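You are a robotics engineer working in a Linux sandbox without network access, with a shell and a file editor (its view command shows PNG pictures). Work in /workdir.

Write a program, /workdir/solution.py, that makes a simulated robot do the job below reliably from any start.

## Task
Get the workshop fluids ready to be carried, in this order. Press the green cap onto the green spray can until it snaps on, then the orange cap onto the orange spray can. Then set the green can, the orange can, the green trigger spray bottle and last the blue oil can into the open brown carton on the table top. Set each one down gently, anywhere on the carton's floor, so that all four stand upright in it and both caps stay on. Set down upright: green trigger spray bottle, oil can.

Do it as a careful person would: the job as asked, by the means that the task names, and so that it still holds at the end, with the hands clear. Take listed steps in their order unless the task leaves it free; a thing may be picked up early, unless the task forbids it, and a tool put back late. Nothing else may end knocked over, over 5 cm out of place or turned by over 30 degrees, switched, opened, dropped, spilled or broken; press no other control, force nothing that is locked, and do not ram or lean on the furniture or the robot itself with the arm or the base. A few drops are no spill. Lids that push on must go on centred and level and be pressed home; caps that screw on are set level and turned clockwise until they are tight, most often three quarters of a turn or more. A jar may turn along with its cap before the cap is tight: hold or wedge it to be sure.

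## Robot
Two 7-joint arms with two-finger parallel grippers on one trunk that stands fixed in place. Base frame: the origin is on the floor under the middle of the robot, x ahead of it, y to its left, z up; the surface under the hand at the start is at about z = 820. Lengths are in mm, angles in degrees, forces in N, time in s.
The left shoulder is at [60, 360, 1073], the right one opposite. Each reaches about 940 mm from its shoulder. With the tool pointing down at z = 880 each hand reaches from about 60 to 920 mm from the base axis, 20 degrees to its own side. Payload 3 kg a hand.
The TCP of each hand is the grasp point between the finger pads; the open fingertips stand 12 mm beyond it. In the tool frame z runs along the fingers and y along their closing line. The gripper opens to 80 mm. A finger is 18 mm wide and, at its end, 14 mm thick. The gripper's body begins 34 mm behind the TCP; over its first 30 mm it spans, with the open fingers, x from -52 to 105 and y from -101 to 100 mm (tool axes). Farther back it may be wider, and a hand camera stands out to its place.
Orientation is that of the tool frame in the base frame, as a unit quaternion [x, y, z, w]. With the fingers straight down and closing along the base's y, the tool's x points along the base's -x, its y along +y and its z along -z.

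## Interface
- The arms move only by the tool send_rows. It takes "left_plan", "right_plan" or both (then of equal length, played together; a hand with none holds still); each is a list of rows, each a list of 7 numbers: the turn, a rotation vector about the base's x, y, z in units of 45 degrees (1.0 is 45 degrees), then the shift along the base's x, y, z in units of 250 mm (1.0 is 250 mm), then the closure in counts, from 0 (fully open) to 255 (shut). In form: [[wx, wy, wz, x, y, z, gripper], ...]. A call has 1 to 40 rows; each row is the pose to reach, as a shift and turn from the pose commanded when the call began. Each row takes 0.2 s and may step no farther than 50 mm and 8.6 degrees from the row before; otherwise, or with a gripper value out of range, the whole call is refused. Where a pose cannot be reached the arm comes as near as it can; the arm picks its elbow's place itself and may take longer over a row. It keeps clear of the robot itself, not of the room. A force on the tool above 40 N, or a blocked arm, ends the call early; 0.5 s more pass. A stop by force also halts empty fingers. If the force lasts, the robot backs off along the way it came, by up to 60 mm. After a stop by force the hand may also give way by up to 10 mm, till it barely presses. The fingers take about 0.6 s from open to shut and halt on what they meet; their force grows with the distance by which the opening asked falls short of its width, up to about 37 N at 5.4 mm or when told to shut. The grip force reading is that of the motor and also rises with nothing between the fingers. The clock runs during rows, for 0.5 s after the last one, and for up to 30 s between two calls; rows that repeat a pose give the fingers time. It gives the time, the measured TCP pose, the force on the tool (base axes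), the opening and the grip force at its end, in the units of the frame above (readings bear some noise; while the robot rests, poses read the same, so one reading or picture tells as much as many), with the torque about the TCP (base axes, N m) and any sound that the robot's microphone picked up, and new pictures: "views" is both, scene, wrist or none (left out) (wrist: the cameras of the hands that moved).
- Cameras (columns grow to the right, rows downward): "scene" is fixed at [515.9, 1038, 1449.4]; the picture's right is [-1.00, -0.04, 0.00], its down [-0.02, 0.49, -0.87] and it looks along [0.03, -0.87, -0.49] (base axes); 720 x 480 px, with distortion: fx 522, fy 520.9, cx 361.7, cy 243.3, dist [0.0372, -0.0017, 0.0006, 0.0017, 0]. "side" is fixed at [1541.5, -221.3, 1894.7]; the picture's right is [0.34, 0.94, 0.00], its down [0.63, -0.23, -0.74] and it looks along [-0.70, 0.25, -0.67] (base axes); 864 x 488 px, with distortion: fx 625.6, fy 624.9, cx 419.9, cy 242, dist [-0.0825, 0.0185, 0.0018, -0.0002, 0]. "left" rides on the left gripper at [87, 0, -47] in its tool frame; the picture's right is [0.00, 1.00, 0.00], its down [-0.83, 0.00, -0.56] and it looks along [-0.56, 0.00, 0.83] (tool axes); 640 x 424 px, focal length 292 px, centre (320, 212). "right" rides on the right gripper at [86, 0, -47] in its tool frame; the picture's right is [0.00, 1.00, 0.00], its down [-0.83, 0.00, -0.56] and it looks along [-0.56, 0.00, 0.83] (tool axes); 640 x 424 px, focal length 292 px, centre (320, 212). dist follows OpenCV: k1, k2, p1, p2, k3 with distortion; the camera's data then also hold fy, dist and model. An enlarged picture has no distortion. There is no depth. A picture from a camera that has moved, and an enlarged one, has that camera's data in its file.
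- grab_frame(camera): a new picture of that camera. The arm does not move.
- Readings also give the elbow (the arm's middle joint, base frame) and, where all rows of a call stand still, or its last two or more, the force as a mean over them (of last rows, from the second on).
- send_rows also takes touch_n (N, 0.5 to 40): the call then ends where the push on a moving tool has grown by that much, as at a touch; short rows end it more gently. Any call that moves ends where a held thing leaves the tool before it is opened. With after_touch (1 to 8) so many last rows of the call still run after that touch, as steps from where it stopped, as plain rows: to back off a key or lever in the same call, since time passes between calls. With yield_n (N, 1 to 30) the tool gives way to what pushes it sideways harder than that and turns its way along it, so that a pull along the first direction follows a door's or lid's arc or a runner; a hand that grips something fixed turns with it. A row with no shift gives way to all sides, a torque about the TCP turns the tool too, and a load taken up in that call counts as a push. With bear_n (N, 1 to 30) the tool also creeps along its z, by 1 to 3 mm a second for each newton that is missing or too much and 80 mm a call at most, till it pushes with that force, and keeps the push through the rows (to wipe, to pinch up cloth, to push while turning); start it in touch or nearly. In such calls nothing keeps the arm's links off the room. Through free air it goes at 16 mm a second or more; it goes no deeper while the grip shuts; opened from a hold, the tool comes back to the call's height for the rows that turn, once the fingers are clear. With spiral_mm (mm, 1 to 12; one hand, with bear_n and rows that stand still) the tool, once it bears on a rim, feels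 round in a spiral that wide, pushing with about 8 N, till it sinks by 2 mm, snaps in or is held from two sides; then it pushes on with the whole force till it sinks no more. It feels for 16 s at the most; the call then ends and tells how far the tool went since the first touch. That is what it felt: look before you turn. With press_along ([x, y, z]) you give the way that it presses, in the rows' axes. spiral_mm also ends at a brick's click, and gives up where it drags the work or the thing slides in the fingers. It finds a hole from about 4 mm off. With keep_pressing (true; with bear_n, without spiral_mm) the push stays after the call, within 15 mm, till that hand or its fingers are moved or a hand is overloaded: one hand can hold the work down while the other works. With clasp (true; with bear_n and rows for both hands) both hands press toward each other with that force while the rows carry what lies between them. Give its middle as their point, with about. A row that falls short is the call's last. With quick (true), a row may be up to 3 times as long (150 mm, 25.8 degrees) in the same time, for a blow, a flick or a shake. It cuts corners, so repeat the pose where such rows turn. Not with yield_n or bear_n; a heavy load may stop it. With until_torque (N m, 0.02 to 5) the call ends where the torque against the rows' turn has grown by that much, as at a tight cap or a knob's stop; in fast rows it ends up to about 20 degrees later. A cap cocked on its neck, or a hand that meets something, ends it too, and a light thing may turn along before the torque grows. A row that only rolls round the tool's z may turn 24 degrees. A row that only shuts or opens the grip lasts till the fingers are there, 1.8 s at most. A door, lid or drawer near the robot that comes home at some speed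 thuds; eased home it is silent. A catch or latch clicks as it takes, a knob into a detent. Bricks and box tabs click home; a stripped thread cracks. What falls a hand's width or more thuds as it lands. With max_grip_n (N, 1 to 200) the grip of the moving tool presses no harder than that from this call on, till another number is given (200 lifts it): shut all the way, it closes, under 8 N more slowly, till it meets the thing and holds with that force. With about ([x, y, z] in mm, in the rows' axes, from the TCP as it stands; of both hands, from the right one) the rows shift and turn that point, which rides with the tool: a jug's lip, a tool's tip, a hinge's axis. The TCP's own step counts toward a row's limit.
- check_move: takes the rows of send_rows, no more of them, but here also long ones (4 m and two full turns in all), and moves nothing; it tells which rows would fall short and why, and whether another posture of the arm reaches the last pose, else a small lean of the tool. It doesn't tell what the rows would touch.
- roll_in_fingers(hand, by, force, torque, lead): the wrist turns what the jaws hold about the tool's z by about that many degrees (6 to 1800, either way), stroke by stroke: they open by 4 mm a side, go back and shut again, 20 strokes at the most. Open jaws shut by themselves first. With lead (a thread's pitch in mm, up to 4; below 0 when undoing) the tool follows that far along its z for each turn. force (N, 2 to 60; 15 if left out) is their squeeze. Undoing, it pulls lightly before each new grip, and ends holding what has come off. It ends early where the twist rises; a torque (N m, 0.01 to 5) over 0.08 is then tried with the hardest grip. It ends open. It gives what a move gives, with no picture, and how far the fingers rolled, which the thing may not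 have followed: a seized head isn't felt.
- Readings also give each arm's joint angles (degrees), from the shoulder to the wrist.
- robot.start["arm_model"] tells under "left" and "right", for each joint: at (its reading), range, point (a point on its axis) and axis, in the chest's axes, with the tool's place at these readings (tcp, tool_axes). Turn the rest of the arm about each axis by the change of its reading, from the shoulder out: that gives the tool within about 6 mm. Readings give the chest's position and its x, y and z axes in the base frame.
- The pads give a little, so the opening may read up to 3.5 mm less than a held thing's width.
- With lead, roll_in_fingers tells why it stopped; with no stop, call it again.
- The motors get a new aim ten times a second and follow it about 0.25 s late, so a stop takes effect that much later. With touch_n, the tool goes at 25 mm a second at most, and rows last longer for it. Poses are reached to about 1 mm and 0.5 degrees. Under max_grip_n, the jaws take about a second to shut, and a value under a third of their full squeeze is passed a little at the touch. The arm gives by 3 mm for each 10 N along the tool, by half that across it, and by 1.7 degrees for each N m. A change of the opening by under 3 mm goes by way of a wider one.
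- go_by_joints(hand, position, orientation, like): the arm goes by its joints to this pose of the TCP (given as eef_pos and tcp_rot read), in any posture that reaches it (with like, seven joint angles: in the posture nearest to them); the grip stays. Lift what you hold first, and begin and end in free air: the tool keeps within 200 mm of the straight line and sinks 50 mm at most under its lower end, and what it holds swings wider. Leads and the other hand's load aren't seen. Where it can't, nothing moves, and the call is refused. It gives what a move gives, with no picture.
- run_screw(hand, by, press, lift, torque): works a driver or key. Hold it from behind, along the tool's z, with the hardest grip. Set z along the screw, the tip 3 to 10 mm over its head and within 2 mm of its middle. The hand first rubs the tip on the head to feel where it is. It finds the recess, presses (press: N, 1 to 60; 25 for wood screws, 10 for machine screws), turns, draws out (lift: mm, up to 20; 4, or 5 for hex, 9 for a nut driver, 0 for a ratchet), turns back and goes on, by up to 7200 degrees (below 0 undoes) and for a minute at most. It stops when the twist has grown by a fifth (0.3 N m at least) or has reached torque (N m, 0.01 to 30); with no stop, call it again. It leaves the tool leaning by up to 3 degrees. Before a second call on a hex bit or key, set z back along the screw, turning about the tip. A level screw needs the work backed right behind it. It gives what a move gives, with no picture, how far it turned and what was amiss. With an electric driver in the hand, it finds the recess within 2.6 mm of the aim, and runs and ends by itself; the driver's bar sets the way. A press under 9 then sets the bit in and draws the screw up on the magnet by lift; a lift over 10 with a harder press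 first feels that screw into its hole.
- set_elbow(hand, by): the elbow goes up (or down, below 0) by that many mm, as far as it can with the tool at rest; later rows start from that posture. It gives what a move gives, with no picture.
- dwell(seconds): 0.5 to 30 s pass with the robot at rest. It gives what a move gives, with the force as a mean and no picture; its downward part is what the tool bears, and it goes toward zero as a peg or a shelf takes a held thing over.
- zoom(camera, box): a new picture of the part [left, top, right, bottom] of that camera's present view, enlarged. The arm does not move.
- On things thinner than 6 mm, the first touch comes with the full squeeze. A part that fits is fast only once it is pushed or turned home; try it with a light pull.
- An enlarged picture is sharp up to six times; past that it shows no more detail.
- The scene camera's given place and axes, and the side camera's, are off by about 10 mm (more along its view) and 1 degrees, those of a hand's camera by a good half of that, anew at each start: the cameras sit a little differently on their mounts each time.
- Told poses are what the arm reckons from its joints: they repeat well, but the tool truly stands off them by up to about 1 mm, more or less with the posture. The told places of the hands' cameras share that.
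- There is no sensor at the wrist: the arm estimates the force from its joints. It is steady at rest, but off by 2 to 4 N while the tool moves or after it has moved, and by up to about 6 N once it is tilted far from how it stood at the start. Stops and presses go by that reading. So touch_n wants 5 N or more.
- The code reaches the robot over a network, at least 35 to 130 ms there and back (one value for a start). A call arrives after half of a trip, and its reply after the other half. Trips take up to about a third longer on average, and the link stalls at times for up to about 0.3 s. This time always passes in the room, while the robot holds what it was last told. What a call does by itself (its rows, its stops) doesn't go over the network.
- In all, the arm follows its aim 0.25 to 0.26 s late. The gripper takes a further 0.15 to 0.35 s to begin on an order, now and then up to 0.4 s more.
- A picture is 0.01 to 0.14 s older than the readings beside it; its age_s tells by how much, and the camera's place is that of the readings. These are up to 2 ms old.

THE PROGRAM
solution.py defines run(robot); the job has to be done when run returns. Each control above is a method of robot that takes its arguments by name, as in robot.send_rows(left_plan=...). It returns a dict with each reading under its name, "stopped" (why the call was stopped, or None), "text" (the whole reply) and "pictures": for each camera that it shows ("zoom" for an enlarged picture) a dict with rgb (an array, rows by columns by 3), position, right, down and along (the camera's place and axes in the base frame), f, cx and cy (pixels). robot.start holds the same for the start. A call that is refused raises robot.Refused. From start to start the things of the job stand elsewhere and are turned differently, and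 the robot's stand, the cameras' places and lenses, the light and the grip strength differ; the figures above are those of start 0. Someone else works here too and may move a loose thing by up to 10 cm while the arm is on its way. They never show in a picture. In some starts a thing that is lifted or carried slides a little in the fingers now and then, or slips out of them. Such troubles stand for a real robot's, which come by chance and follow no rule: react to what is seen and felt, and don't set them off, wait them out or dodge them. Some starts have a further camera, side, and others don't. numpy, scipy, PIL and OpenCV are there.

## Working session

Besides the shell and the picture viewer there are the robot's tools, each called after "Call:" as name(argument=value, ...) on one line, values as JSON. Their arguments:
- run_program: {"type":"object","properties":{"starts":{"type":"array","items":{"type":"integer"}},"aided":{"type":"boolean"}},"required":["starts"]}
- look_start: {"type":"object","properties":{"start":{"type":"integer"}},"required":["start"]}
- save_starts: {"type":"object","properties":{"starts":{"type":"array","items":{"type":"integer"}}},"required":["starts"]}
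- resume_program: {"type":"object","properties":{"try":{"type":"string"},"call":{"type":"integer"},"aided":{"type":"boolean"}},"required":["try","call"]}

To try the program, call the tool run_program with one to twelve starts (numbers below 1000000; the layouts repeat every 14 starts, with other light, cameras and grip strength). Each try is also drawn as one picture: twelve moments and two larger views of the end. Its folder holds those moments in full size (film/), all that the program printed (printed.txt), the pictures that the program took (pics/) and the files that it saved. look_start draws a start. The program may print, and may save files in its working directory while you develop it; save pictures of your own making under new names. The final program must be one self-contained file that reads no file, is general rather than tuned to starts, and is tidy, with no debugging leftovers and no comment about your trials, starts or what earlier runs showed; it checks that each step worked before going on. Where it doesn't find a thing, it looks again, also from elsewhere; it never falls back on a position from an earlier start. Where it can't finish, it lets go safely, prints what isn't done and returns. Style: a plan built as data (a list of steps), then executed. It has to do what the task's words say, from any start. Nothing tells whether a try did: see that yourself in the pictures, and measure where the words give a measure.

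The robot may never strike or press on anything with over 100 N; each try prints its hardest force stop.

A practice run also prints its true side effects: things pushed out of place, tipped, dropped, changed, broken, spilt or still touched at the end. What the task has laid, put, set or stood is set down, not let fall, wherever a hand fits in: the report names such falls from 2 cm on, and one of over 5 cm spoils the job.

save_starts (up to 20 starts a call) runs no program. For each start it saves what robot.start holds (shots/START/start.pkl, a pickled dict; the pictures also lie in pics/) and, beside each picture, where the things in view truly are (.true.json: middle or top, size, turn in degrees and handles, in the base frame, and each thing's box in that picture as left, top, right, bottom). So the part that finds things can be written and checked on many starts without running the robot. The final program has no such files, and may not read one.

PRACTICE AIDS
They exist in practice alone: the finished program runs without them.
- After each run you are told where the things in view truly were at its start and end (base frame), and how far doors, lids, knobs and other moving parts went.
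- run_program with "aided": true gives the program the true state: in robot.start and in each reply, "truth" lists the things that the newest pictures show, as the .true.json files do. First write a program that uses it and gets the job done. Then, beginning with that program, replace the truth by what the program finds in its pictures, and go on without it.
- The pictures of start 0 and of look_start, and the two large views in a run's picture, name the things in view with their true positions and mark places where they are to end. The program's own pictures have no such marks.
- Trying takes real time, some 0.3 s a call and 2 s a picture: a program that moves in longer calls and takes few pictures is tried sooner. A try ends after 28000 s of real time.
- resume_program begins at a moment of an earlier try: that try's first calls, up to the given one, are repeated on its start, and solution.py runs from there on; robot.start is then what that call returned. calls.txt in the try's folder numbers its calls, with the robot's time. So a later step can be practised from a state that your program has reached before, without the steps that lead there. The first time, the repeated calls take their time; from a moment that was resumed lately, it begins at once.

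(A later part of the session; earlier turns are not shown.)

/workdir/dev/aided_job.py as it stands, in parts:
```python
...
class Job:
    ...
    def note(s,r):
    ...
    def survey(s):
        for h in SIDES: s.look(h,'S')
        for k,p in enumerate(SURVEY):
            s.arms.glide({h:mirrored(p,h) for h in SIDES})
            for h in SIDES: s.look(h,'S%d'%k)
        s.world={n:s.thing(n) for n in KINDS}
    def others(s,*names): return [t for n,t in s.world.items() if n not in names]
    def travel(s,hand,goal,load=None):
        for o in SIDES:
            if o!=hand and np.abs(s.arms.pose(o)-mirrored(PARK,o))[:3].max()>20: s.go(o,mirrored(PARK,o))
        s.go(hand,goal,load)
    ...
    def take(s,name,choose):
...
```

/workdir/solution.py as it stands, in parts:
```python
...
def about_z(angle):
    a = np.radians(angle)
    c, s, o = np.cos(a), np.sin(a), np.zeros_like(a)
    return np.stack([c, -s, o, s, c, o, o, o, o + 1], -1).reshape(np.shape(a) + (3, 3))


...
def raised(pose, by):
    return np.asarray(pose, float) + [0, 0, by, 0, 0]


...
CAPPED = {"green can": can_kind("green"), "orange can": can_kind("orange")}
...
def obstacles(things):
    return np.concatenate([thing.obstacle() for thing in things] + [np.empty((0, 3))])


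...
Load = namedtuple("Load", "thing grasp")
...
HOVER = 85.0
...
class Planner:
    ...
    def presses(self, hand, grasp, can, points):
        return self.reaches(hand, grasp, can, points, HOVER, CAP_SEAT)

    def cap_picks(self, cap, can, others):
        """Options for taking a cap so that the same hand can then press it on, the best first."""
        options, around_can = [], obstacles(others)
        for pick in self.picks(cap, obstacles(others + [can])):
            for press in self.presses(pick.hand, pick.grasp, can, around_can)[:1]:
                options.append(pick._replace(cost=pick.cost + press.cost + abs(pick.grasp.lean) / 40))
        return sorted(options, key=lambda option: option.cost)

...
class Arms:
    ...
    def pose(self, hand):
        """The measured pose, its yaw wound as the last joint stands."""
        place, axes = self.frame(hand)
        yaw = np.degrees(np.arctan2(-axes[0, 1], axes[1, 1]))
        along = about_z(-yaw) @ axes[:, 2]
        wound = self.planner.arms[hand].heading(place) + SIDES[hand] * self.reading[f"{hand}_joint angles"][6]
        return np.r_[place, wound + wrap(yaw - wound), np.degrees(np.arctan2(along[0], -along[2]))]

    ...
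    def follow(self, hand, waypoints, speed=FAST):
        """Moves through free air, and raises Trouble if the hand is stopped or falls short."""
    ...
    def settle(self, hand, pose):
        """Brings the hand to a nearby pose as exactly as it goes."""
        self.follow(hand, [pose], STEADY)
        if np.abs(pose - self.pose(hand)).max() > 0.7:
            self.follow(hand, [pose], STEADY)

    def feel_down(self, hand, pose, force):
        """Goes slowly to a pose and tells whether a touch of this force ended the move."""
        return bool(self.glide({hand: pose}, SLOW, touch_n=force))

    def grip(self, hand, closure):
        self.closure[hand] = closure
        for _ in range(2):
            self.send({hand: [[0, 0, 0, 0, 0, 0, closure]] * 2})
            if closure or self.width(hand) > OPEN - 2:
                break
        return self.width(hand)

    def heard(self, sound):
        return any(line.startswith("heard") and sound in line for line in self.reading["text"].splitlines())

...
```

```bash
cd /workdir; cat parts/p7_motion.py dev/aided_job.py dev/cal0.py dev/lib.py dev/truth.py
```

```text
# ---------------------------------------------------------------- moving

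FAST, STEADY, SLOW = 44.0, 34.0, 5.0    # mm a row
SHUT = 255


class Arms:
    """Sends poses to the two arms and keeps their latest readings."""

    def __init__(self, robot, planner):
        self.robot, self.planner = robot, planner
        self.reading = robot.start
        self.closure = {hand: 0 if self.width(hand) > OPEN - 5 else SHUT for hand in SIDES}

    def width(self, hand):
        return self.reading[f"{hand}_grip_width"]

    def frame(self, hand):
        return (np.array(self.reading[f"{hand}_eef_pos"]),
                Rotation.from_quat(self.reading[f"{hand}_tcp_rot"]).as_matrix())

    def pose(self, hand):
        """The measured pose, its yaw wound as the last joint stands."""
        place, axes = self.frame(hand)
        yaw = np.degrees(np.arctan2(-axes[0, 1], axes[1, 1]))
        along = about_z(-yaw) @ axes[:, 2]
        wound = self.planner.arms[hand].heading(place) + SIDES[hand] * self.reading[f"{hand}_joint angles"][6]
        return np.r_[place, wound + wrap(yaw - wound), np.degrees(np.arctan2(along[0], -along[2]))]

    def rows(self, hand, poses):
        place, axes = self.frame(hand)
        turns = Rotation.from_matrix(tool_axes(poses) @ axes.T).as_rotvec(degrees=True) / 45
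        return [[*turn.tolist(), *((pose[:3] - place) / 250).tolist(), self.closure[hand]]
                for turn, pose in zip(turns, np.asarray(poses))]

    def send(self, rows, **options):
        self.reading = self.robot.send_rows(**{f"{hand}_plan": plan for hand, plan in rows.items()}, **options)
        return self.reading["stopped"]

    def glide(self, goals, speed=FAST, **options):
        """Moves hands along straight lines, easing in and out. Returns why it stopped early, if it did."""
        starts = {hand: self.pose(hand) for hand in goals}
        ways = np.array([goals[hand] - starts[hand] for hand in goals])
        steps = max(np.linalg.norm(ways[:, :3], axis=1).max() / speed, np.linalg.norm(ways[:, 3:], axis=1).max() / 7.6)
        if steps > 22:
            halfway = {hand: (starts[hand] + goals[hand]) / 2 for hand in goals}
            return self.glide(halfway, speed, **options) or self.glide(goals, speed, **options)
        paces = np.r_[0.4, np.ones(max(int(np.ceil(steps - 0.8)), 0)), 0.4, 0]
        shares = np.cumsum(paces)[:, None] / paces.sum()
        return self.send({hand: self.rows(hand, starts[hand] + shares * way) for hand, way in zip(goals, ways)},
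                         **options)

    def follow(self, hand, waypoints, speed=FAST):
        """Moves through free air, and raises Trouble if the hand is stopped or falls short."""
        for waypoint in waypoints:
            if np.abs(waypoint - self.pose(hand)).max() < 0.6:
                continue
            stopped = self.glide({hand: waypoint}, speed)
            if not stopped and np.abs(waypoint - self.pose(hand)).max() > 4:
                stopped = self.glide({hand: waypoint}, speed)
            if stopped:
                raise Trouble(f"the {hand} hand was stopped: {stopped}")
            if np.abs(waypoint - self.pose(hand)).max() > 12:
                raise Trouble(f"the {hand} hand fell short of its way")

    def settle(self, hand, pose):
        """Brings the hand to a nearby pose as exactly as it goes."""
        self.follow(hand, [pose], STEADY)
        if np.abs(pose - self.pose(hand)).max() > 0.7:
            self.follow(hand, [pose], STEADY)

    def feel_down(self, hand, pose, force):
        """Goes slowly to a pose and tells whether a touch of this force ended the move."""
        return bool(self.glide({hand: pose}, SLOW, touch_n=force))

    def grip(self, hand, closure):
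        self.closure[hand] = closure
        for _ in range(2):
            self.send({hand: [[0, 0, 0, 0, 0, 0, closure]] * 2})
            if closure or self.width(hand) > OPEN - 2:
                break
        return self.width(hand)

    def heard(self, sound):
        return any(line.startswith("heard") and sound in line for line in self.reading["text"].splitlines())

SURVEY = [(620, 230, 1280, 60, -20), (450, 330, 1300, 0, -15), (680, 300, 1220, -165, -5), (600, 420, 1280, -80, -15), (590, 200, 1230, -15, -24)]
PARK = (430, 500, 1220, 0, -10)
def mirrored(pose, hand): return np.array(pose, float) * [1, SIDES[hand], 1, SIDES[hand], 1]
NAMES={'chain lube can':'green can','brake cleaner can':'orange can','empty brake carton':'carton','spray bottle':'spray bottle','oil can':'oil can'}
class Job:
    def __init__(s, robot):
        s.robot=robot; s.planner=Planner(robot.start); s.arms=Arms(robot,s.planner); s.world={}; s.log=[]; s.true={}; s.held=None
        send=s.arms.send
        def spy(rows,**o):
            r=send(rows,**o); s.note(s.arms.reading)
            l=s.arms.reading; h=list(rows)[0]
            extra=[x for x in l['text'].split('\n') if not x.startswith(('left_','right_','clock','chest','left joints','right joints','stopped'))]
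            s.trace.append(f"{l['clock']} {h} {s.arms.pose(h).round(1).tolist()} F{l[h+'_contact_force']} w{l[h+'_grip_width']} {(r or '')[:150]} {extra or ''}")
            if r and 'as much as was asked' not in r: print('STOP',s.trace[-1][:125])
            return r
        s.arms.send=spy; s.trace=[]
        s.note(robot.start)
    def note(s,r):
        for t in r.get('truth') or []:
            n=NAMES.get(t['name'])
            if t['name']=='lid':
                c=[k for k in('green cap','orange cap') if k in s.true]
                if s.held and s.held.endswith(('cap','can')) and s.held!='oil can' and np.linalg.norm(np.array(t['centre'])-s.arms.frame(s.hand)[0])<40: n=s.held.split()[0]+' cap'
                elif len(c)==2: n=min(c,key=lambda k:np.linalg.norm(np.array(s.true[k]['centre'])-t['centre']))
                else: n='green cap' if t['centre'][1]<0 else 'orange cap'
            if n is None: continue
            old=s.true.get(n); s.true[n]=t
            if old and (np.linalg.norm(np.array(old['centre'])-t['centre'])>4 or abs(t['tilt']-old['tilt'])>2) and not(s.held and n.split()[0]==s.held.split()[0] and (n==s.held or n.endswith('cap'))):
                print('MOVED',r['clock'],n,old['centre'],old['yaw'],'->',t['centre'],t['yaw'],'tilt',t['tilt'],'hands',r['left_eef_pos'],r['right_eef_pos'])
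    def thing(s,n):
        t=s.true[n]; off={'oil can':28,'spray bottle':9}.get(n,0); a=np.radians(t['yaw'])
        if t['tilt']>10: raise SystemError('tilted '+n)
        return Thing(n,s.world[n].kind if n in s.world else KINDS[n],np.array([t['centre'][0]+off*np.cos(a),t['centre'][1]+off*np.sin(a),t['foot_top_z'][0]]),t['yaw'])
    def look(s,hand,tag):
        r=s.robot.grab_frame(camera=hand); s.note(r)
        s.log.append(dict(tag=tag,cam=hand,pic=r['pictures'][hand],true=dict(s.true),held=s.held,capped=[n for n,t in s.world.items() if t.kind is CAPPED.get(n)],last={k:v for k,v in s.arms.reading.items() if k not in('pictures','arm_model')}))
        s.trace.append('look '+tag+' '+str([(n,t['centre'],t['tilt']) for n,t in s.true.items() if n==s.held]))
        for n in s.world:
            if n!=s.held: s.world[n]=s.thing(n)
    def survey(s):
        for h in SIDES: s.look(h,'S')
        for k,p in enumerate(SURVEY):
            s.arms.glide({h:mirrored(p,h) for h in SIDES})
            for h in SIDES: s.look(h,'S%d'%k)
        s.world={n:s.thing(n) for n in KINDS}
    def others(s,*names): return [t for n,t in s.world.items() if n not in names]
    def travel(s,hand,goal,load=None):
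        for o in SIDES:
            if o!=hand and np.abs(s.arms.pose(o)-mirrored(PARK,o))[:3].max()>20: s.go(o,mirrored(PARK,o))
        s.go(hand,goal,load)
    def go(s,hand,goal,load=None):
        way=s.planner.route(hand,s.arms.pose(hand),goal,load,obstacles(s.others(load.thing.name) if load else s.others()))
        if way is None: raise Trouble('no way')
        s.arms.follow(hand,way,STEADY if load else FAST)
    def take(s,name,choose):
        for _ in range(4):
            thing=s.world[name]; pick,extra=choose(thing); h=pick.hand
            s.travel(h,raised(pick.pose,HOVER)); s.look(h,'hover '+name)
            d=s.world[name].place-thing.place
            if np.linalg.norm(d)>8: continue
            pose=pick.pose+[*d,0,0]
            if s.arms.feel_down(h,pose,8): print('bumped',s.trace[-1]); s.arms.follow(h,[raised(pose,HOVER)]); continue
            s.look(h,'at '+name)
            if np.linalg.norm(s.world[name].place-thing.place)>8: s.arms.follow(h,[raised(pose,HOVER)]); continue
            s.held=name; s.hand=h
            w=s.arms.grip(h,SHUT)
            if abs(w-thing.kind.width)>4: print('WIDTH',name,w)
            s.arms.follow(h,[raised(pose,30)],12); s.look(h,'lifted '+name)
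            return pick,extra
    def release(s,h):
        s.arms.grip(h,0); s.look(h,'open '+s.held)
        s.arms.follow(h,[raised(s.arms.pose(h),HOVER)],20); n=s.held; s.look(h,'after '+n); s.held=None
    def cap(s,c):
        cap,can=c+' cap',c+' can'
        pick,_=s.take(cap,lambda t:(s.planner.cap_picks(t,s.world[can],s.others(cap,can))[0],None)); h=pick.hand
        for _ in range(4):
            t=s.world[can]; p=s.planner.presses(h,pick.grasp,t,obstacles(s.others(cap,can)))[0].pose
            ahead=about_z(p[3])@[25,0,0]
            s.travel(h,raised(p,HOVER)+[*ahead,0,0],Load(s.world[cap],pick.grasp)); s.look(h,'over '+can)
            if np.linalg.norm(s.world[can].place-t.place)>3: continue
            s.arms.settle(h,raised(p,42)); s.look(h,'close '+can)
            if np.linalg.norm(s.world[can].place-t.place)<3: break
        s.arms.feel_down(h,raised(p,-15),6); z1=s.arms.pose(h)[2]-p[2]; snap=s.arms.heard('snap')
        s.arms.feel_down(h,raised(p,-30),20); snap|=s.arms.heard('snap')
        if not snap or z1>3: print(c,'lean',p[4],'touch',round(z1,1),'pressed',round(s.arms.pose(h)[2]-p[2],1),'snap',snap)
        s.world.pop(cap); s.world[can]=replace(s.world[can],kind=CAPPED[can]); s.release(h)
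    def pack(s,name):
        order=['green can','orange can','spray bottle','oil can']; rest=order[order.index(name):]
        def choose(t):
            picks=[s.planner.picks(s.world[n],obstacles(s.others(*rest[:j+1]))) for j,n in enumerate(rest)]
            o=s.planner.layouts([s.world[n] for n in rest],picks,s.world['carton'],s.others('carton',*rest))[0]
            return next(p for p in picks[0] if p[1:3]==o[1:3]),o
        pick,spot=s.take(name,choose); h=pick.hand
        s.travel(h,raised(spot.pose,CARRY),Load(s.world[name],pick.grasp)); s.look(h,'above '+name)
        t=s.true[name]; slid=round(s.arms.pose(h)[2]-pick.grasp.height-t['foot_top_z'][0],1)
        if slid>2 or t['tilt']>1: print(name,'lean',spot.pose[4],'w',s.arms.width(h),'slid',slid,'tilt',t['tilt'])
        s.arms.follow(h,[raised(spot.pose,45)],20)
        touched=s.arms.feel_down(h,raised(spot.pose,-12),6)
        if not touched or abs(s.arms.pose(h)[2]-spot.pose[2])>2: print(name,'touch',touched,round(s.arms.pose(h)[2]-spot.pose[2],1))
        s.release(h); s.world[name]=s.thing(name)
def run(robot):
    import pickle,traceback
    j=Job(robot)
    try:
        j.survey()
        for f,n in [(j.cap,'green'),(j.cap,'orange')]+[(j.pack,n) for n in('green can','orange can','spray bottle','oil can')]:
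            for k in range(3):
                try: f(n); break
                except Trouble as e:
                    j.trace.append(traceback.format_exc()); h=j.hand; m=j.held; p=j.world[m].place
                    j.arms.grip(h,0); j.note(robot.dwell(seconds=2))
                    j.arms.follow(h,[np.r_[j.arms.pose(h)[:2],max(j.arms.pose(h)[2],1100),j.arms.pose(h)[3:]]]); j.look(h,'lost '+m); j.note(robot.grab_frame(camera='scene'))
                    t=j.true[m]; print('LOST',m,str(e)[-70:-45],'from',p.round(),'now',t['centre'],t['tilt']); j.held=None
                    j.look(h,'lost '+m)
        j.travel(j.hand,mirrored(PARK,j.hand))
        for h in SIDES: j.look(h,'end')
    except Exception as e:
        print('FAIL',repr(e)[:200]); j.trace.append(traceback.format_exc())
    pickle.dump(j.log,open('log.pkl','wb')); open('trace.txt','w').write('\n'.join(j.trace))
import numpy as np, cv2, pickle, itertools, time, sys
from scipy.spatial.transform import Rotation as Rot
from scipy.optimize import least_squares
TABLE=820.
class View:
    def __init__(s,pic,mount=np.zeros(6)):
        s.pic=pic; s.rgb=pic['rgb']; s.f=pic['f']; s.c=np.array([pic['cx'],pic['cy']])
        s.R0=Rot.from_matrix(np.array([pic['right'],pic['down'],pic['along']]).T).as_matrix(); s.p0=np.array(pic['position'])
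        s.set(mount)
    def set(s,m):
        s.R=s.R0@Rot.from_rotvec(m[:3],degrees=True).as_matrix(); s.p=s.p0+s.R0@m[3:6]
    def project(s,P):
        q=(np.asarray(P,float)-s.p)@s.R
        return s.c+s.f*q[...,:2]/np.maximum(q[...,2:],1)
    def rays(s,uv):
        x=(np.asarray(uv,float)-s.c)/s.f
        return np.concatenate([x,np.ones_like(x[...,:1])],-1)@s.R.T
    def on_plane(s,uv,z):
        d=s.rays(uv); return s.p+d*((z-s.p[2])/d[...,2:])
def fingermask(shape):
    m=np.ones(shape[:2],np.uint8); m[275:]=0; m[275:,250:390]=1; return m
def ortho(v,img,xs,ys,z):
    P=np.stack([*np.meshgrid(xs,ys),np.full((len(ys),len(xs)),z)],-1)
    uv=v.project(P).astype(np.float32)
    ok=cv2.remap(fingermask(img.shape),uv[...,0],uv[...,1],cv2.INTER_NEAREST)>0
    ok&=np.linalg.norm(P-v.p,axis=-1)<1.7*(v.p[2]-z)
    return cv2.remap(img,uv[...,0],uv[...,1],cv2.INTER_LINEAR),ok
def matches(views,reach,z):
    res=1.5; xs=np.arange(200,1150,res); ys=np.arange(-750,750,res); H=14
    O=[]
    for v in views:
        g=np.log(v.rgb.astype(np.float32).mean(-1)+10)
        o,ok=ortho(v,g,xs,ys,z)
        o=cv2.GaussianBlur(o,(0,0),1.0)-cv2.GaussianBlur(o,(0,0),5)
        o=np.tanh(o/0.05)
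        O.append((o,cv2.erode(ok.astype(np.uint8),np.ones((2*H+9,2*H+9)),borderValue=0)))
    out=[]
    for i,j in itertools.combinations(range(len(views)),2):
        m=O[i][1]&O[j][1]; B=H+reach+1; m[:B]=0;m[-B:]=0;m[:,:B]=0;m[:,-B:]=0
        pts=cv2.goodFeaturesToTrack(O[i][0],300,0.003,16,mask=m,blockSize=15)
        if pts is None: continue
        A=[];Bq=[]
        for x,y in pts[:,0].astype(int):
            t=O[i][0][y-H:y+H+1,x-H:x+H+1]; w=O[j][0][y-H-reach:y+H+reach+1,x-H-reach:x+H+reach+1]
            c=cv2.matchTemplate(w,t,cv2.TM_CCOEFF_NORMED); _,best,_,(a,b)=cv2.minMaxLoc(c)
            if best<0.7 or min(a,b)==0 or max(a,b)==2*reach: continue
            n=c[b-1:b+2,a-1:a+2]
            g=np.array([n[1,2]-n[1,0],n[2,1]-n[0,1]])/2
            xy=(n[2,2]+n[0,0]-n[0,2]-n[2,0])/4
            Hs=-np.array([[n[1,2]+n[1,0]-2*n[1,1],xy],[xy,n[2,1]+n[0,1]-2*n[1,1]]])
            if np.linalg.eigvalsh(Hs)[0]<0.02: continue
            d=np.array([a,b])-reach+np.linalg.solve(Hs,g)
            A.append([xs[x],ys[y],z]); Bq.append([xs[x]+d[0]*res,ys[y]+d[1]*res,z])
        if A: out.append((i,j,views[i].project(A),views[j].project(Bq)))
    return out
def calibrate(views,verbose=True,zs=2.):
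    m=np.zeros(7)
    def resid(m,M,prior=True):
        for v in views: v.set(m)
        r=[]
        for i,j,a,b in M:
            z=TABLE+m[6]
            A=views[i].on_plane(a,z);B=views[j].on_plane(b,z)
            e=(A-views[i].p)/(z-views[i].p[2])-(B-views[j].p)/(z-views[j].p[2]); e=e[:,:2]/np.linalg.norm(e[:,:2],axis=1)[:,None]
            d=(A-B)[:,:2]
            r.append(np.stack([(d*e).sum(1),d[:,0]*e[:,1]-d[:,1]*e[:,0]],1))
        return np.concatenate(r)
    for reach,scales in((16,(5,2,1)),(4,(0.7,0.4))):
        M=matches(views,reach,TABLE+m[6])
        for sc in scales:
            m=least_squares(lambda m:np.r_[resid(m,M).ravel(),m/np.array([1,1,1,10,10,10,zs])*0.3],m,loss='cauchy',f_scale=sc,x_scale=[.1,.1,.1,1,1,1,1]).x
        r=resid(m,M)
        if verbose: print(len(r),[len(x[2]) for x in M],np.round(m,2),np.median(abs(r),0).round(2))
    return m
if __name__=='__main__':
  for run in sys.argv[1:]:
    L=pickle.load(open(run+'/log.pkl','rb'))
    for h in('left','right'):
        t=time.time()
        vs=[View(l['pic']) for l in L if l['cam']==h and not l['tag'].startswith('near')]
        calibrate(vs); calibrate(vs,zs=0.01)
        vs=[View(l['pic']) for l in L if l['cam']==h]
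        calibrate(vs); print(time.time()-t)
import glob,pickle,time,json,sys
import numpy as np
for f in sorted(glob.glob('/workdir/parts/p*.py')): exec(compile(open(f).read(),f,'exec'))
np.set_printoptions(suppress=True,linewidth=200,precision=1)
NAMES={'chain lube can':'green can','brake cleaner can':'orange can','empty brake carton':'carton','spray bottle':'spray bottle','oil can':'oil can'}
def from_truth(t,name):
    off={'oil can':28,'spray bottle':9}.get(name,0); a=np.radians(t['yaw'])
    return Thing(name,KINDS[name],np.array([t['centre'][0]+off*np.cos(a),t['centre'][1]+off*np.sin(a),t['foot_top_z'][0]]),t['yaw'])
def true_world(s):
    sys.path.insert(0,'/workdir/dev'); from truth import truth
    T=truth(s%14); W={}
    for t in T:
        if t['name'] in NAMES: W[NAMES[t['name']]]=from_truth(t,NAMES[t['name']])
    lids=sorted([t for t in T if t['name']=='lid'],key=lambda t:t['centre'][1])
    W['orange cap']=from_truth(lids[-1],'orange cap')
    W['green cap']=from_truth(lids[0] if len(lids)>1 else dict(centre={2:[362,-79],11:[350,-160]}[s%14],yaw=0,foot_top_z=[820]),'green cap')
    return W
import json,glob,pickle
def truth(s):
    T={}
    for f in sorted(glob.glob(f'/workdir/shots/{s}/pics/*.true.json')):
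        for t in json.load(open(f))['things']:
            k=(t['name'],tuple(t['centre']))
            T.setdefault(k,dict(t,cams=[]))['cams'].append(f.split('_')[-1][:-10])
    return list(T.values())
if __name__=='__main__':
  for s in range(20):
    st=pickle.load(open(f'/workdir/shots/{s}/start.pkl','rb'))
    print('--',s,'L',st['left_eef_pos'],'R',st['right_eef_pos'],'scene',st['pictures']['scene']['position'],'side',st['pictures'].get('side',{}).get('position'))
    for t in sorted(truth(s),key=lambda t:t['name']):
        if 'size' not in t:
            if 'trigger' not in t['name']: print(t)
            continue
        print('  ',t['name'][:12].ljust(12),[int(a) for a in t['centre']],[int(a) for a in t.get('size')],t.get('yaw'),''.join(c[:2]+' ' for c in t['cams']))
```

```bash
cd /workdir; cat dev/showlog.py dev/mont.py dev/tp.py; cd dev; python3 showlog.py ../runs/009_start18 4 480 S S0 S1 S2 S3 S4; ls -la ../runs/009_start18 | head -20; df -h /workdir | tail -1
```

```text
import pickle,sys,cv2
sys.path.insert(0,'/workdir/dev')
from mont import mont
L=pickle.load(open(sys.argv[1]+'/log.pkl','rb'))
tags=sys.argv[4:]
ims=[]
for l in L:
    if any(l['tag'].startswith(t) for t in tags):
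        i=l['pic']['rgb'][...,::-1].copy(); cv2.putText(i,l['tag'],(5,22),0,0.8,(0,255,255),2); ims.append(i)
cv2.imwrite('/workdir/dev/m1.png',mont(ims,int(sys.argv[2]),int(sys.argv[3])))
import sys, cv2, numpy as np
def mont(ims, cols, w=None):
    if w: ims=[cv2.resize(i,(w,int(round(i.shape[0]*w/i.shape[1]))),interpolation=cv2.INTER_AREA) for i in ims]
    H=max(i.shape[0] for i in ims); W=max(i.shape[1] for i in ims)
    rows=(len(ims)+cols-1)//cols
    out=np.zeros((H*rows,W*cols,3),np.uint8)
    for k,i in enumerate(ims):
        out[(k//cols)*H:(k//cols)*H+i.shape[0],(k%cols)*W:(k%cols)*W+i.shape[1]]=i
    return out
if __name__=='__main__':
    out,cols,w=sys.argv[1],int(sys.argv[2]),int(sys.argv[3])
    ims=[]
    for f in sys.argv[4:]:
        i=cv2.imread(f); 
        cv2.putText(i,f[-32:],(5,18),0,0.6,(0,255,255),2)
        ims.append(i)
    cv2.imwrite(out,mont(ims,cols,w))
exec(open('/workdir/dev/lib.py').read())
from mont import mont
st=pickle.load(open('/workdir/shots/3/start.pkl','rb')); P=Planner(st)
ims=[]
def sim(W,tag,draw=True):
    t0=time.time(); out=tag+' '
    im=np.full((520,400,3),255,np.uint8); px=lambda p:np.int32(np.stack([(p[...,0]-230)*.5,260-p[...,1]*.4*1.0],-1))
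    px=lambda p:np.int32(np.stack([(p[...,0]-230)*.5,260-p[...,1]*.5],-1))
    def dots(p,c):
        for q in px(p): cv2.circle(im,tuple(q),0,c)
    for t in W.values(): dots(t.to_base(t.kind.cloud),(150,150,150))
    cur={h:np.array([450,480*s,1200,0,0.]) for h,s in SIDES.items()}; park=dict(cur)
    oth=lambda *n:[t for k,t in W.items() if k not in n]
    def go(h,a,b,load,pts,c):
        r=P.route(h,a,b,load,pts)
        if r is None: return ' NOROUTE'
        if load: cv2.polylines(im,[px(np.array(r))],False,c)
        return '^%d'%(max(w[2] for w in r)-TABLE-load.grasp.height) if load else ''
    for c in('green','orange'):
        cap,can=W[c+' cap'],W[c+' can']; o=P.cap_picks(cap,can,oth(cap.name,can.name))
        if not o: out+=' NOCAP'; W.pop(cap.name); W[can.name]=replace(can,kind=CAPPED[can.name]); continue
        o=o[0]; pr=P.presses(o.hand,o.grasp,can,obstacles(oth(cap.name,can.name)))[0]
        out+=f'|{o.hand[0]} {o.grasp.lean} c{o.cost:.1f}'
        out+=go(o.hand,park[o.hand],raised(o.pose,HOVER),None,obstacles(oth()),0)
        out+=go(o.hand,raised(o.pose,30),raised(pr.pose,HOVER),Load(cap,o.grasp),obstacles(oth(cap.name)),(0,0,0))
        W.pop(cap.name); W[can.name]=replace(can,kind=CAPPED[can.name])
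    order=['green can','orange can','spray bottle','oil can']
    for i,n in enumerate(order):
        rest=[W[k] for k in order[i:]]
        picks=[P.picks(t,obstacles([x for x in W.values() if x.name not in order[i:i+j+1]])) for j,t in enumerate(rest)]
        L=P.layouts(rest,picks,W['carton'],[x for x in W.values() if x.name not in order[i:]+['carton']])
        if not L: out+=f' NOLAYOUT({n},{len(picks[0])})'; continue
        o=L[0]; pk=[p for p in picks[0] if p.hand==o.hand and p.grasp==o.grasp][0]
        col=[(0,160,0),(0,120,255),(160,0,160),(255,0,0)][i]
        out+=f'|{o.hand[0]} {o.grasp.lean} c{pk.cost:.1f}+{o.cost-pk.cost:.1f}'
        out+=go(o.hand,park[o.hand],raised(pk.pose,HOVER),None,obstacles(oth()),0)
        out+=go(o.hand,raised(pk.pose,30),raised(o.pose,CARRY),Load(W[n],o.grasp),obstacles(oth(n)),col)
        pl,ax=load_frames(o.pose,o.grasp); W[n]=replace(W[n],place=pl[0],yaw=o.pose[3]-(o.grasp.yaw or 0))
        dots(W[n].to_base(W[n].kind.cloud),col)
        if i==3: cv2.polylines(im,[cv2.convexHull(px(hand_points(o.pose)))],True,col)
        out+=go(o.hand,raised(o.pose,HOVER),park[o.hand],None,obstacles(oth()),0)
    print(out,'%.0fs'%(time.time()-t0),flush=True); cv2.putText(im,tag,(5,25),0,1,(0,0,0),2); ims.append(im[:,20:380])
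if __name__=='__main__':
    for s in range(14): sim(true_world(s),str(s))
    cv2.imwrite('/workdir/dev/m1.png',mont(ims,7,270))
total 45520
drwxr-xr-x  4 agent agent     4096 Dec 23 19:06 .
drwxr-xr-x 24 agent agent     4096 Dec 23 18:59 ..
-rw-r--r--  1 agent agent     3547 Jan  1  1970 calls.txt
drwxr-xr-x  2 agent agent     4096 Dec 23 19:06 film
-rw-r--r--  1 agent agent  1484224 Jan  1  1970 film.png
-rw-r--r--  1 agent agent 45032607 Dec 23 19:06 log.pkl
drwxr-xr-x  2 agent agent     4096 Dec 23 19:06 pics
-rw-r--r--  1 agent agent     1510 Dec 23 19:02 printed.txt
-rw-r--r--  1 agent agent    38432 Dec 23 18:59 solution.py
-rw-r--r--  1 agent agent    18310 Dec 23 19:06 trace.txt
/dev/vda        252G  2.6G   79G   4% /
```

View /workdir/dev/m1.png

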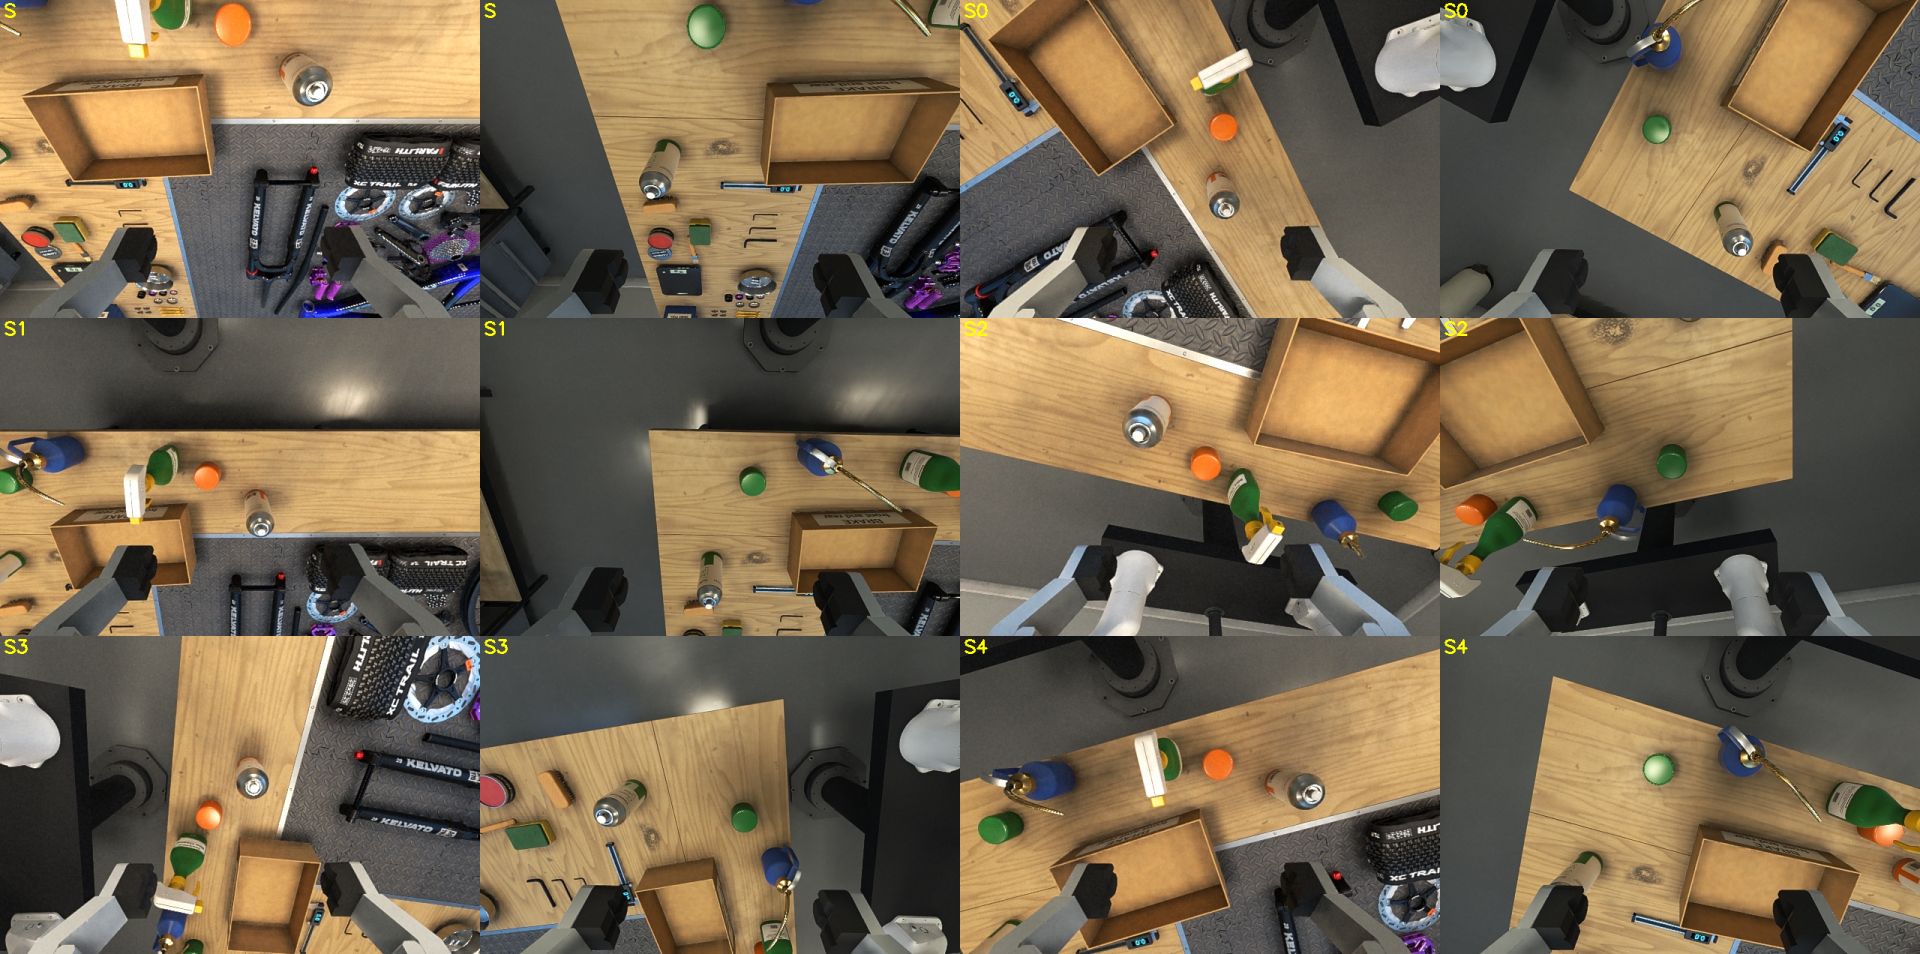

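```bash
cd /workdir/dev; python3 showlog.py ../runs/009_start21 5 384 hover at over close above open after
```

```text
(no output)
```

View /workdir/dev/m1.png

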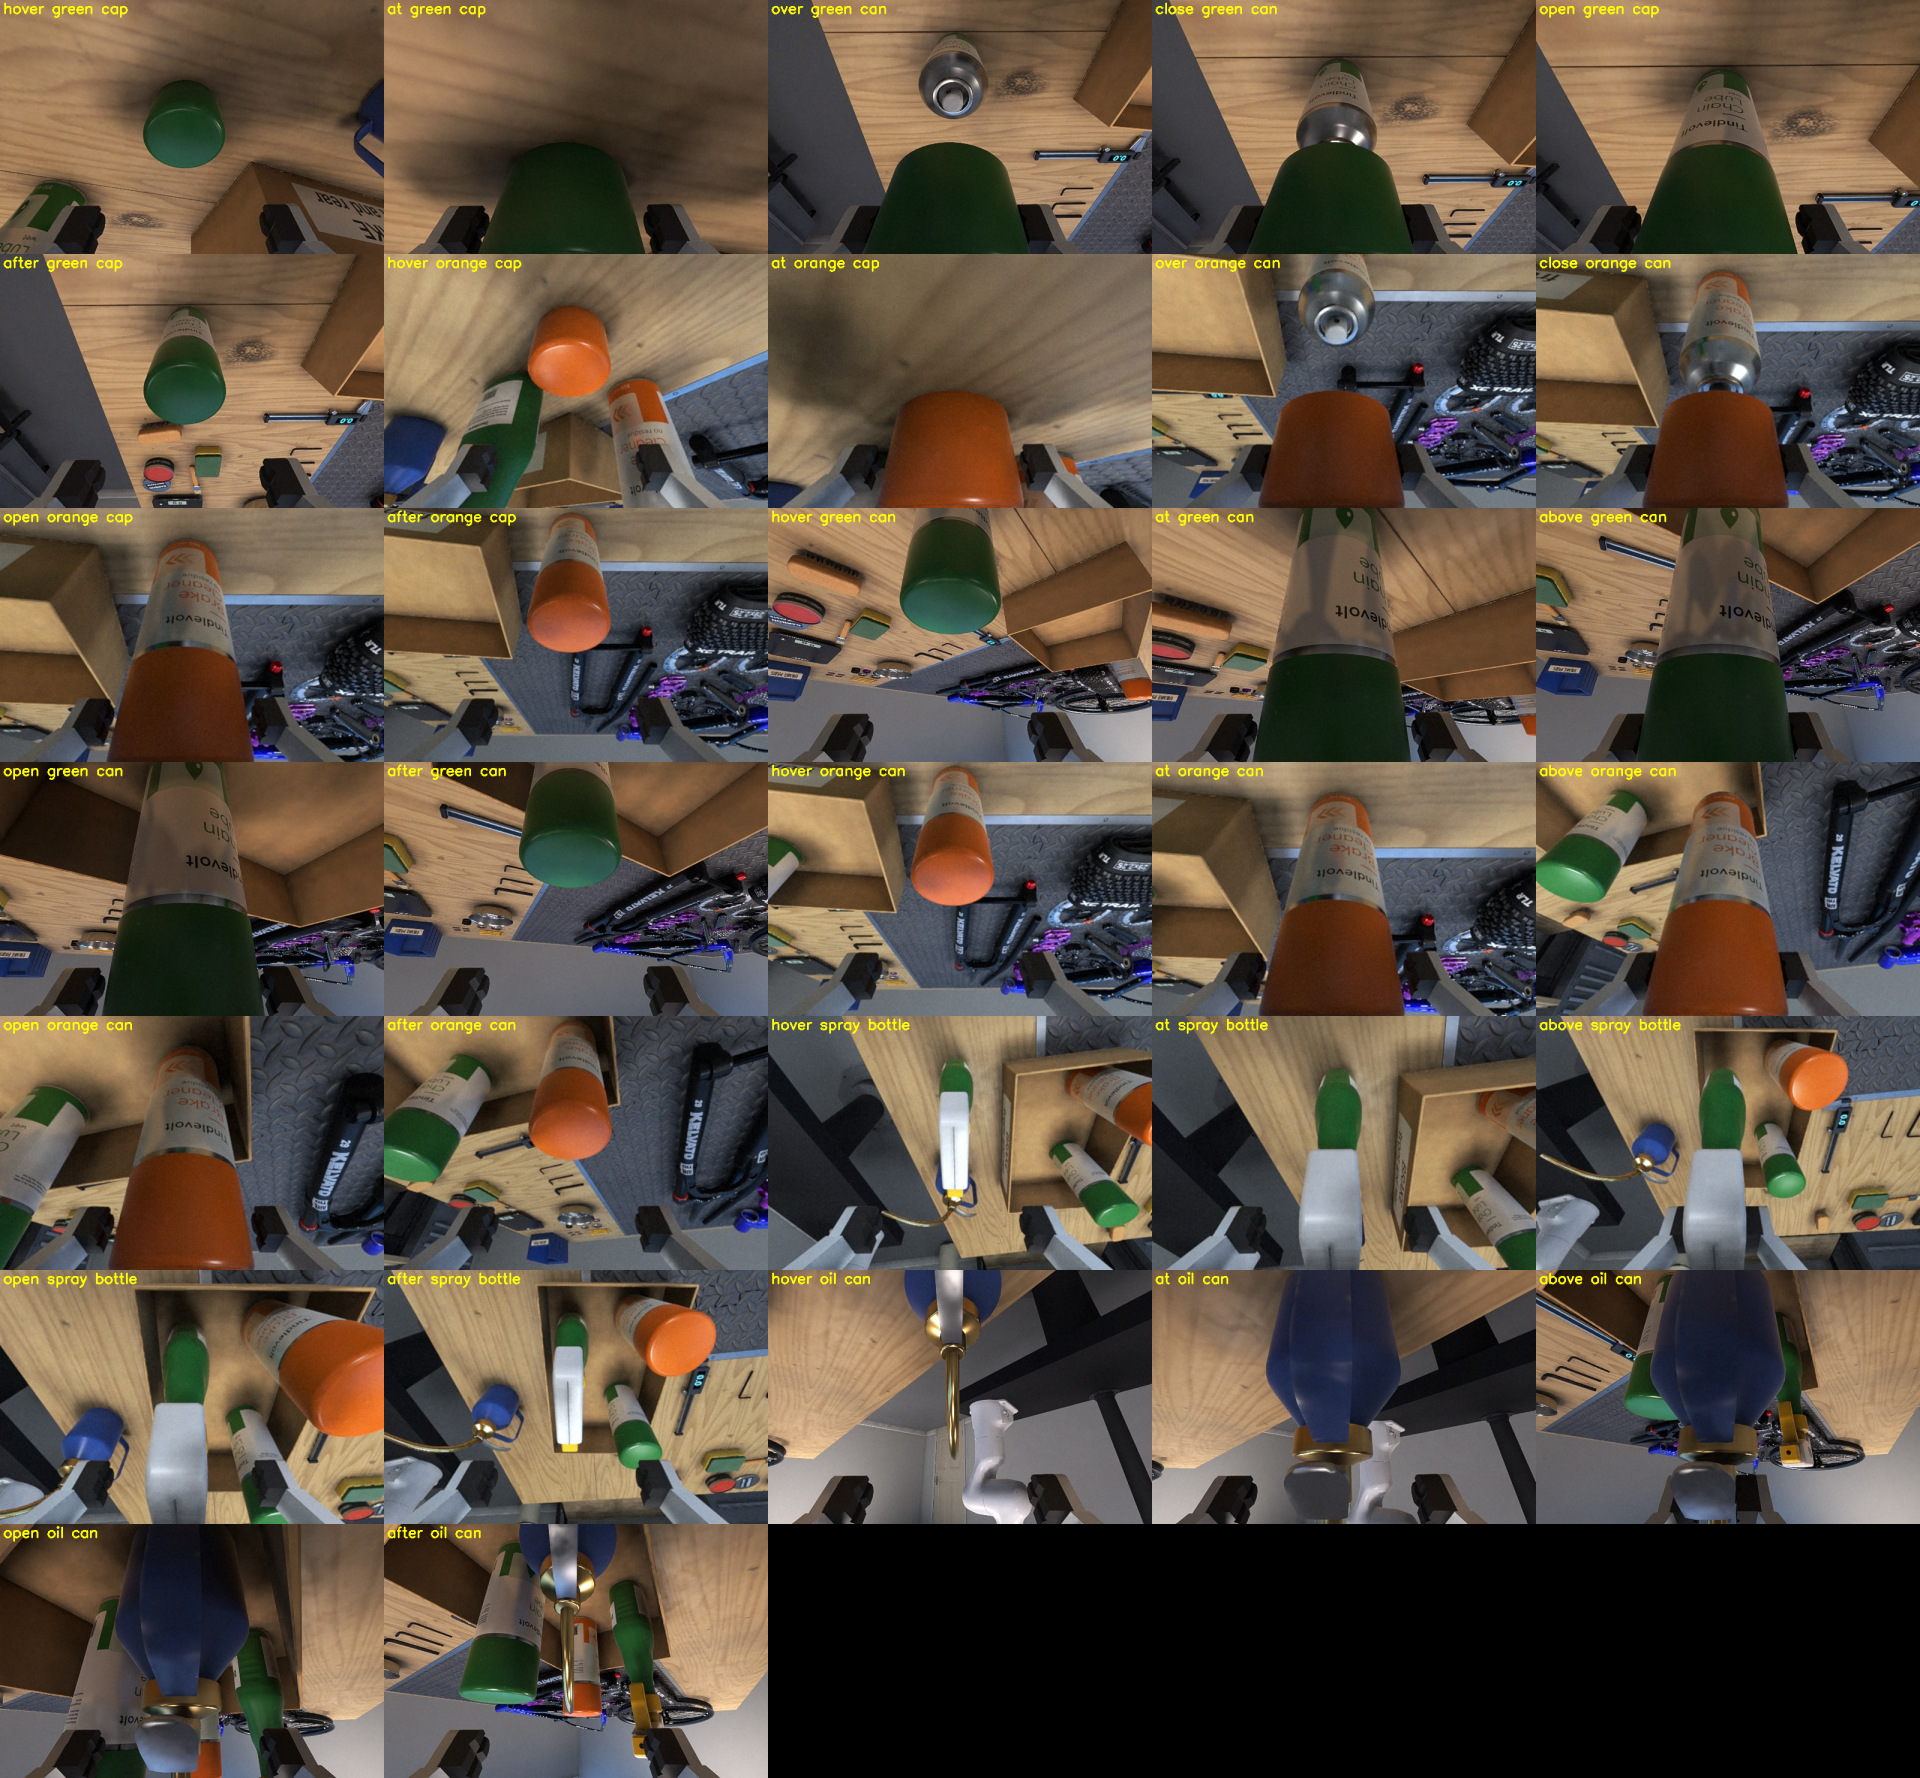

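```bash
cd /workdir; cat > dev/e7.py <<'EOF'
def run(robot):
    import os
    k=int(os.getcwd().split('start')[-1])
    off={0:2.0,1:3.0,3:4.5,5:6.5}[k]
    s=Job(robot)
    s.look=lambda hand,tag,l=s.look: l(hand,tag) if tag in('S','S1','S4') else None
    s.survey()
    for c,d in(('green',[0,off,0]),('orange',[off,0,0])):
        cap,can=c+' cap',c+' can'
        pick,_=s.take(cap,lambda t:(s.planner.cap_picks(t,s.world[can],s.others(cap,can))[0],None)); h=pick.hand
        t=s.world[can]; p=s.planner.presses(h,pick.grasp,t,obstacles(s.others(cap,can)))[0].pose
        p=p+[*(about_z(p[3])@d),0,0]
        s.travel(h,raised(p,HOVER),Load(s.world[cap],pick.grasp))
        s.arms.settle(h,raised(p,42))
        def rep(tag):
            s.note(robot.grab_frame(camera=h)); a,b=s.true[cap],s.true[can]
            print(c,d,tag,'z',round(s.arms.pose(h)[2]-p[2],1),'snap',s.arms.heard('snap'),'F',s.arms.reading[h+'_contact_force'],'rel',np.subtract(a['centre'],b['centre']).round(1),a['tilt'],b['tilt'],'can moved',(np.array(b['centre'][:2])-t.place[:2]).round(1))
        rep('above')
        s.arms.feel_down(h,raised(p,-15),6); rep('touch')
        s.arms.feel_down(h,raised(p,-30),20); rep('press')
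        s.arms.grip(h,0); rep('open')
        s.world.pop(cap); s.world[can]=replace(s.world[can],kind=CAPPED[can]); s.arms.follow(h,[raised(s.arms.pose(h),HOVER)],20); s.held=None
EOF
cat parts/p[12347]*.py dev/aided_job.py dev/e7.py > solution.py
```

```text
(no output)
```

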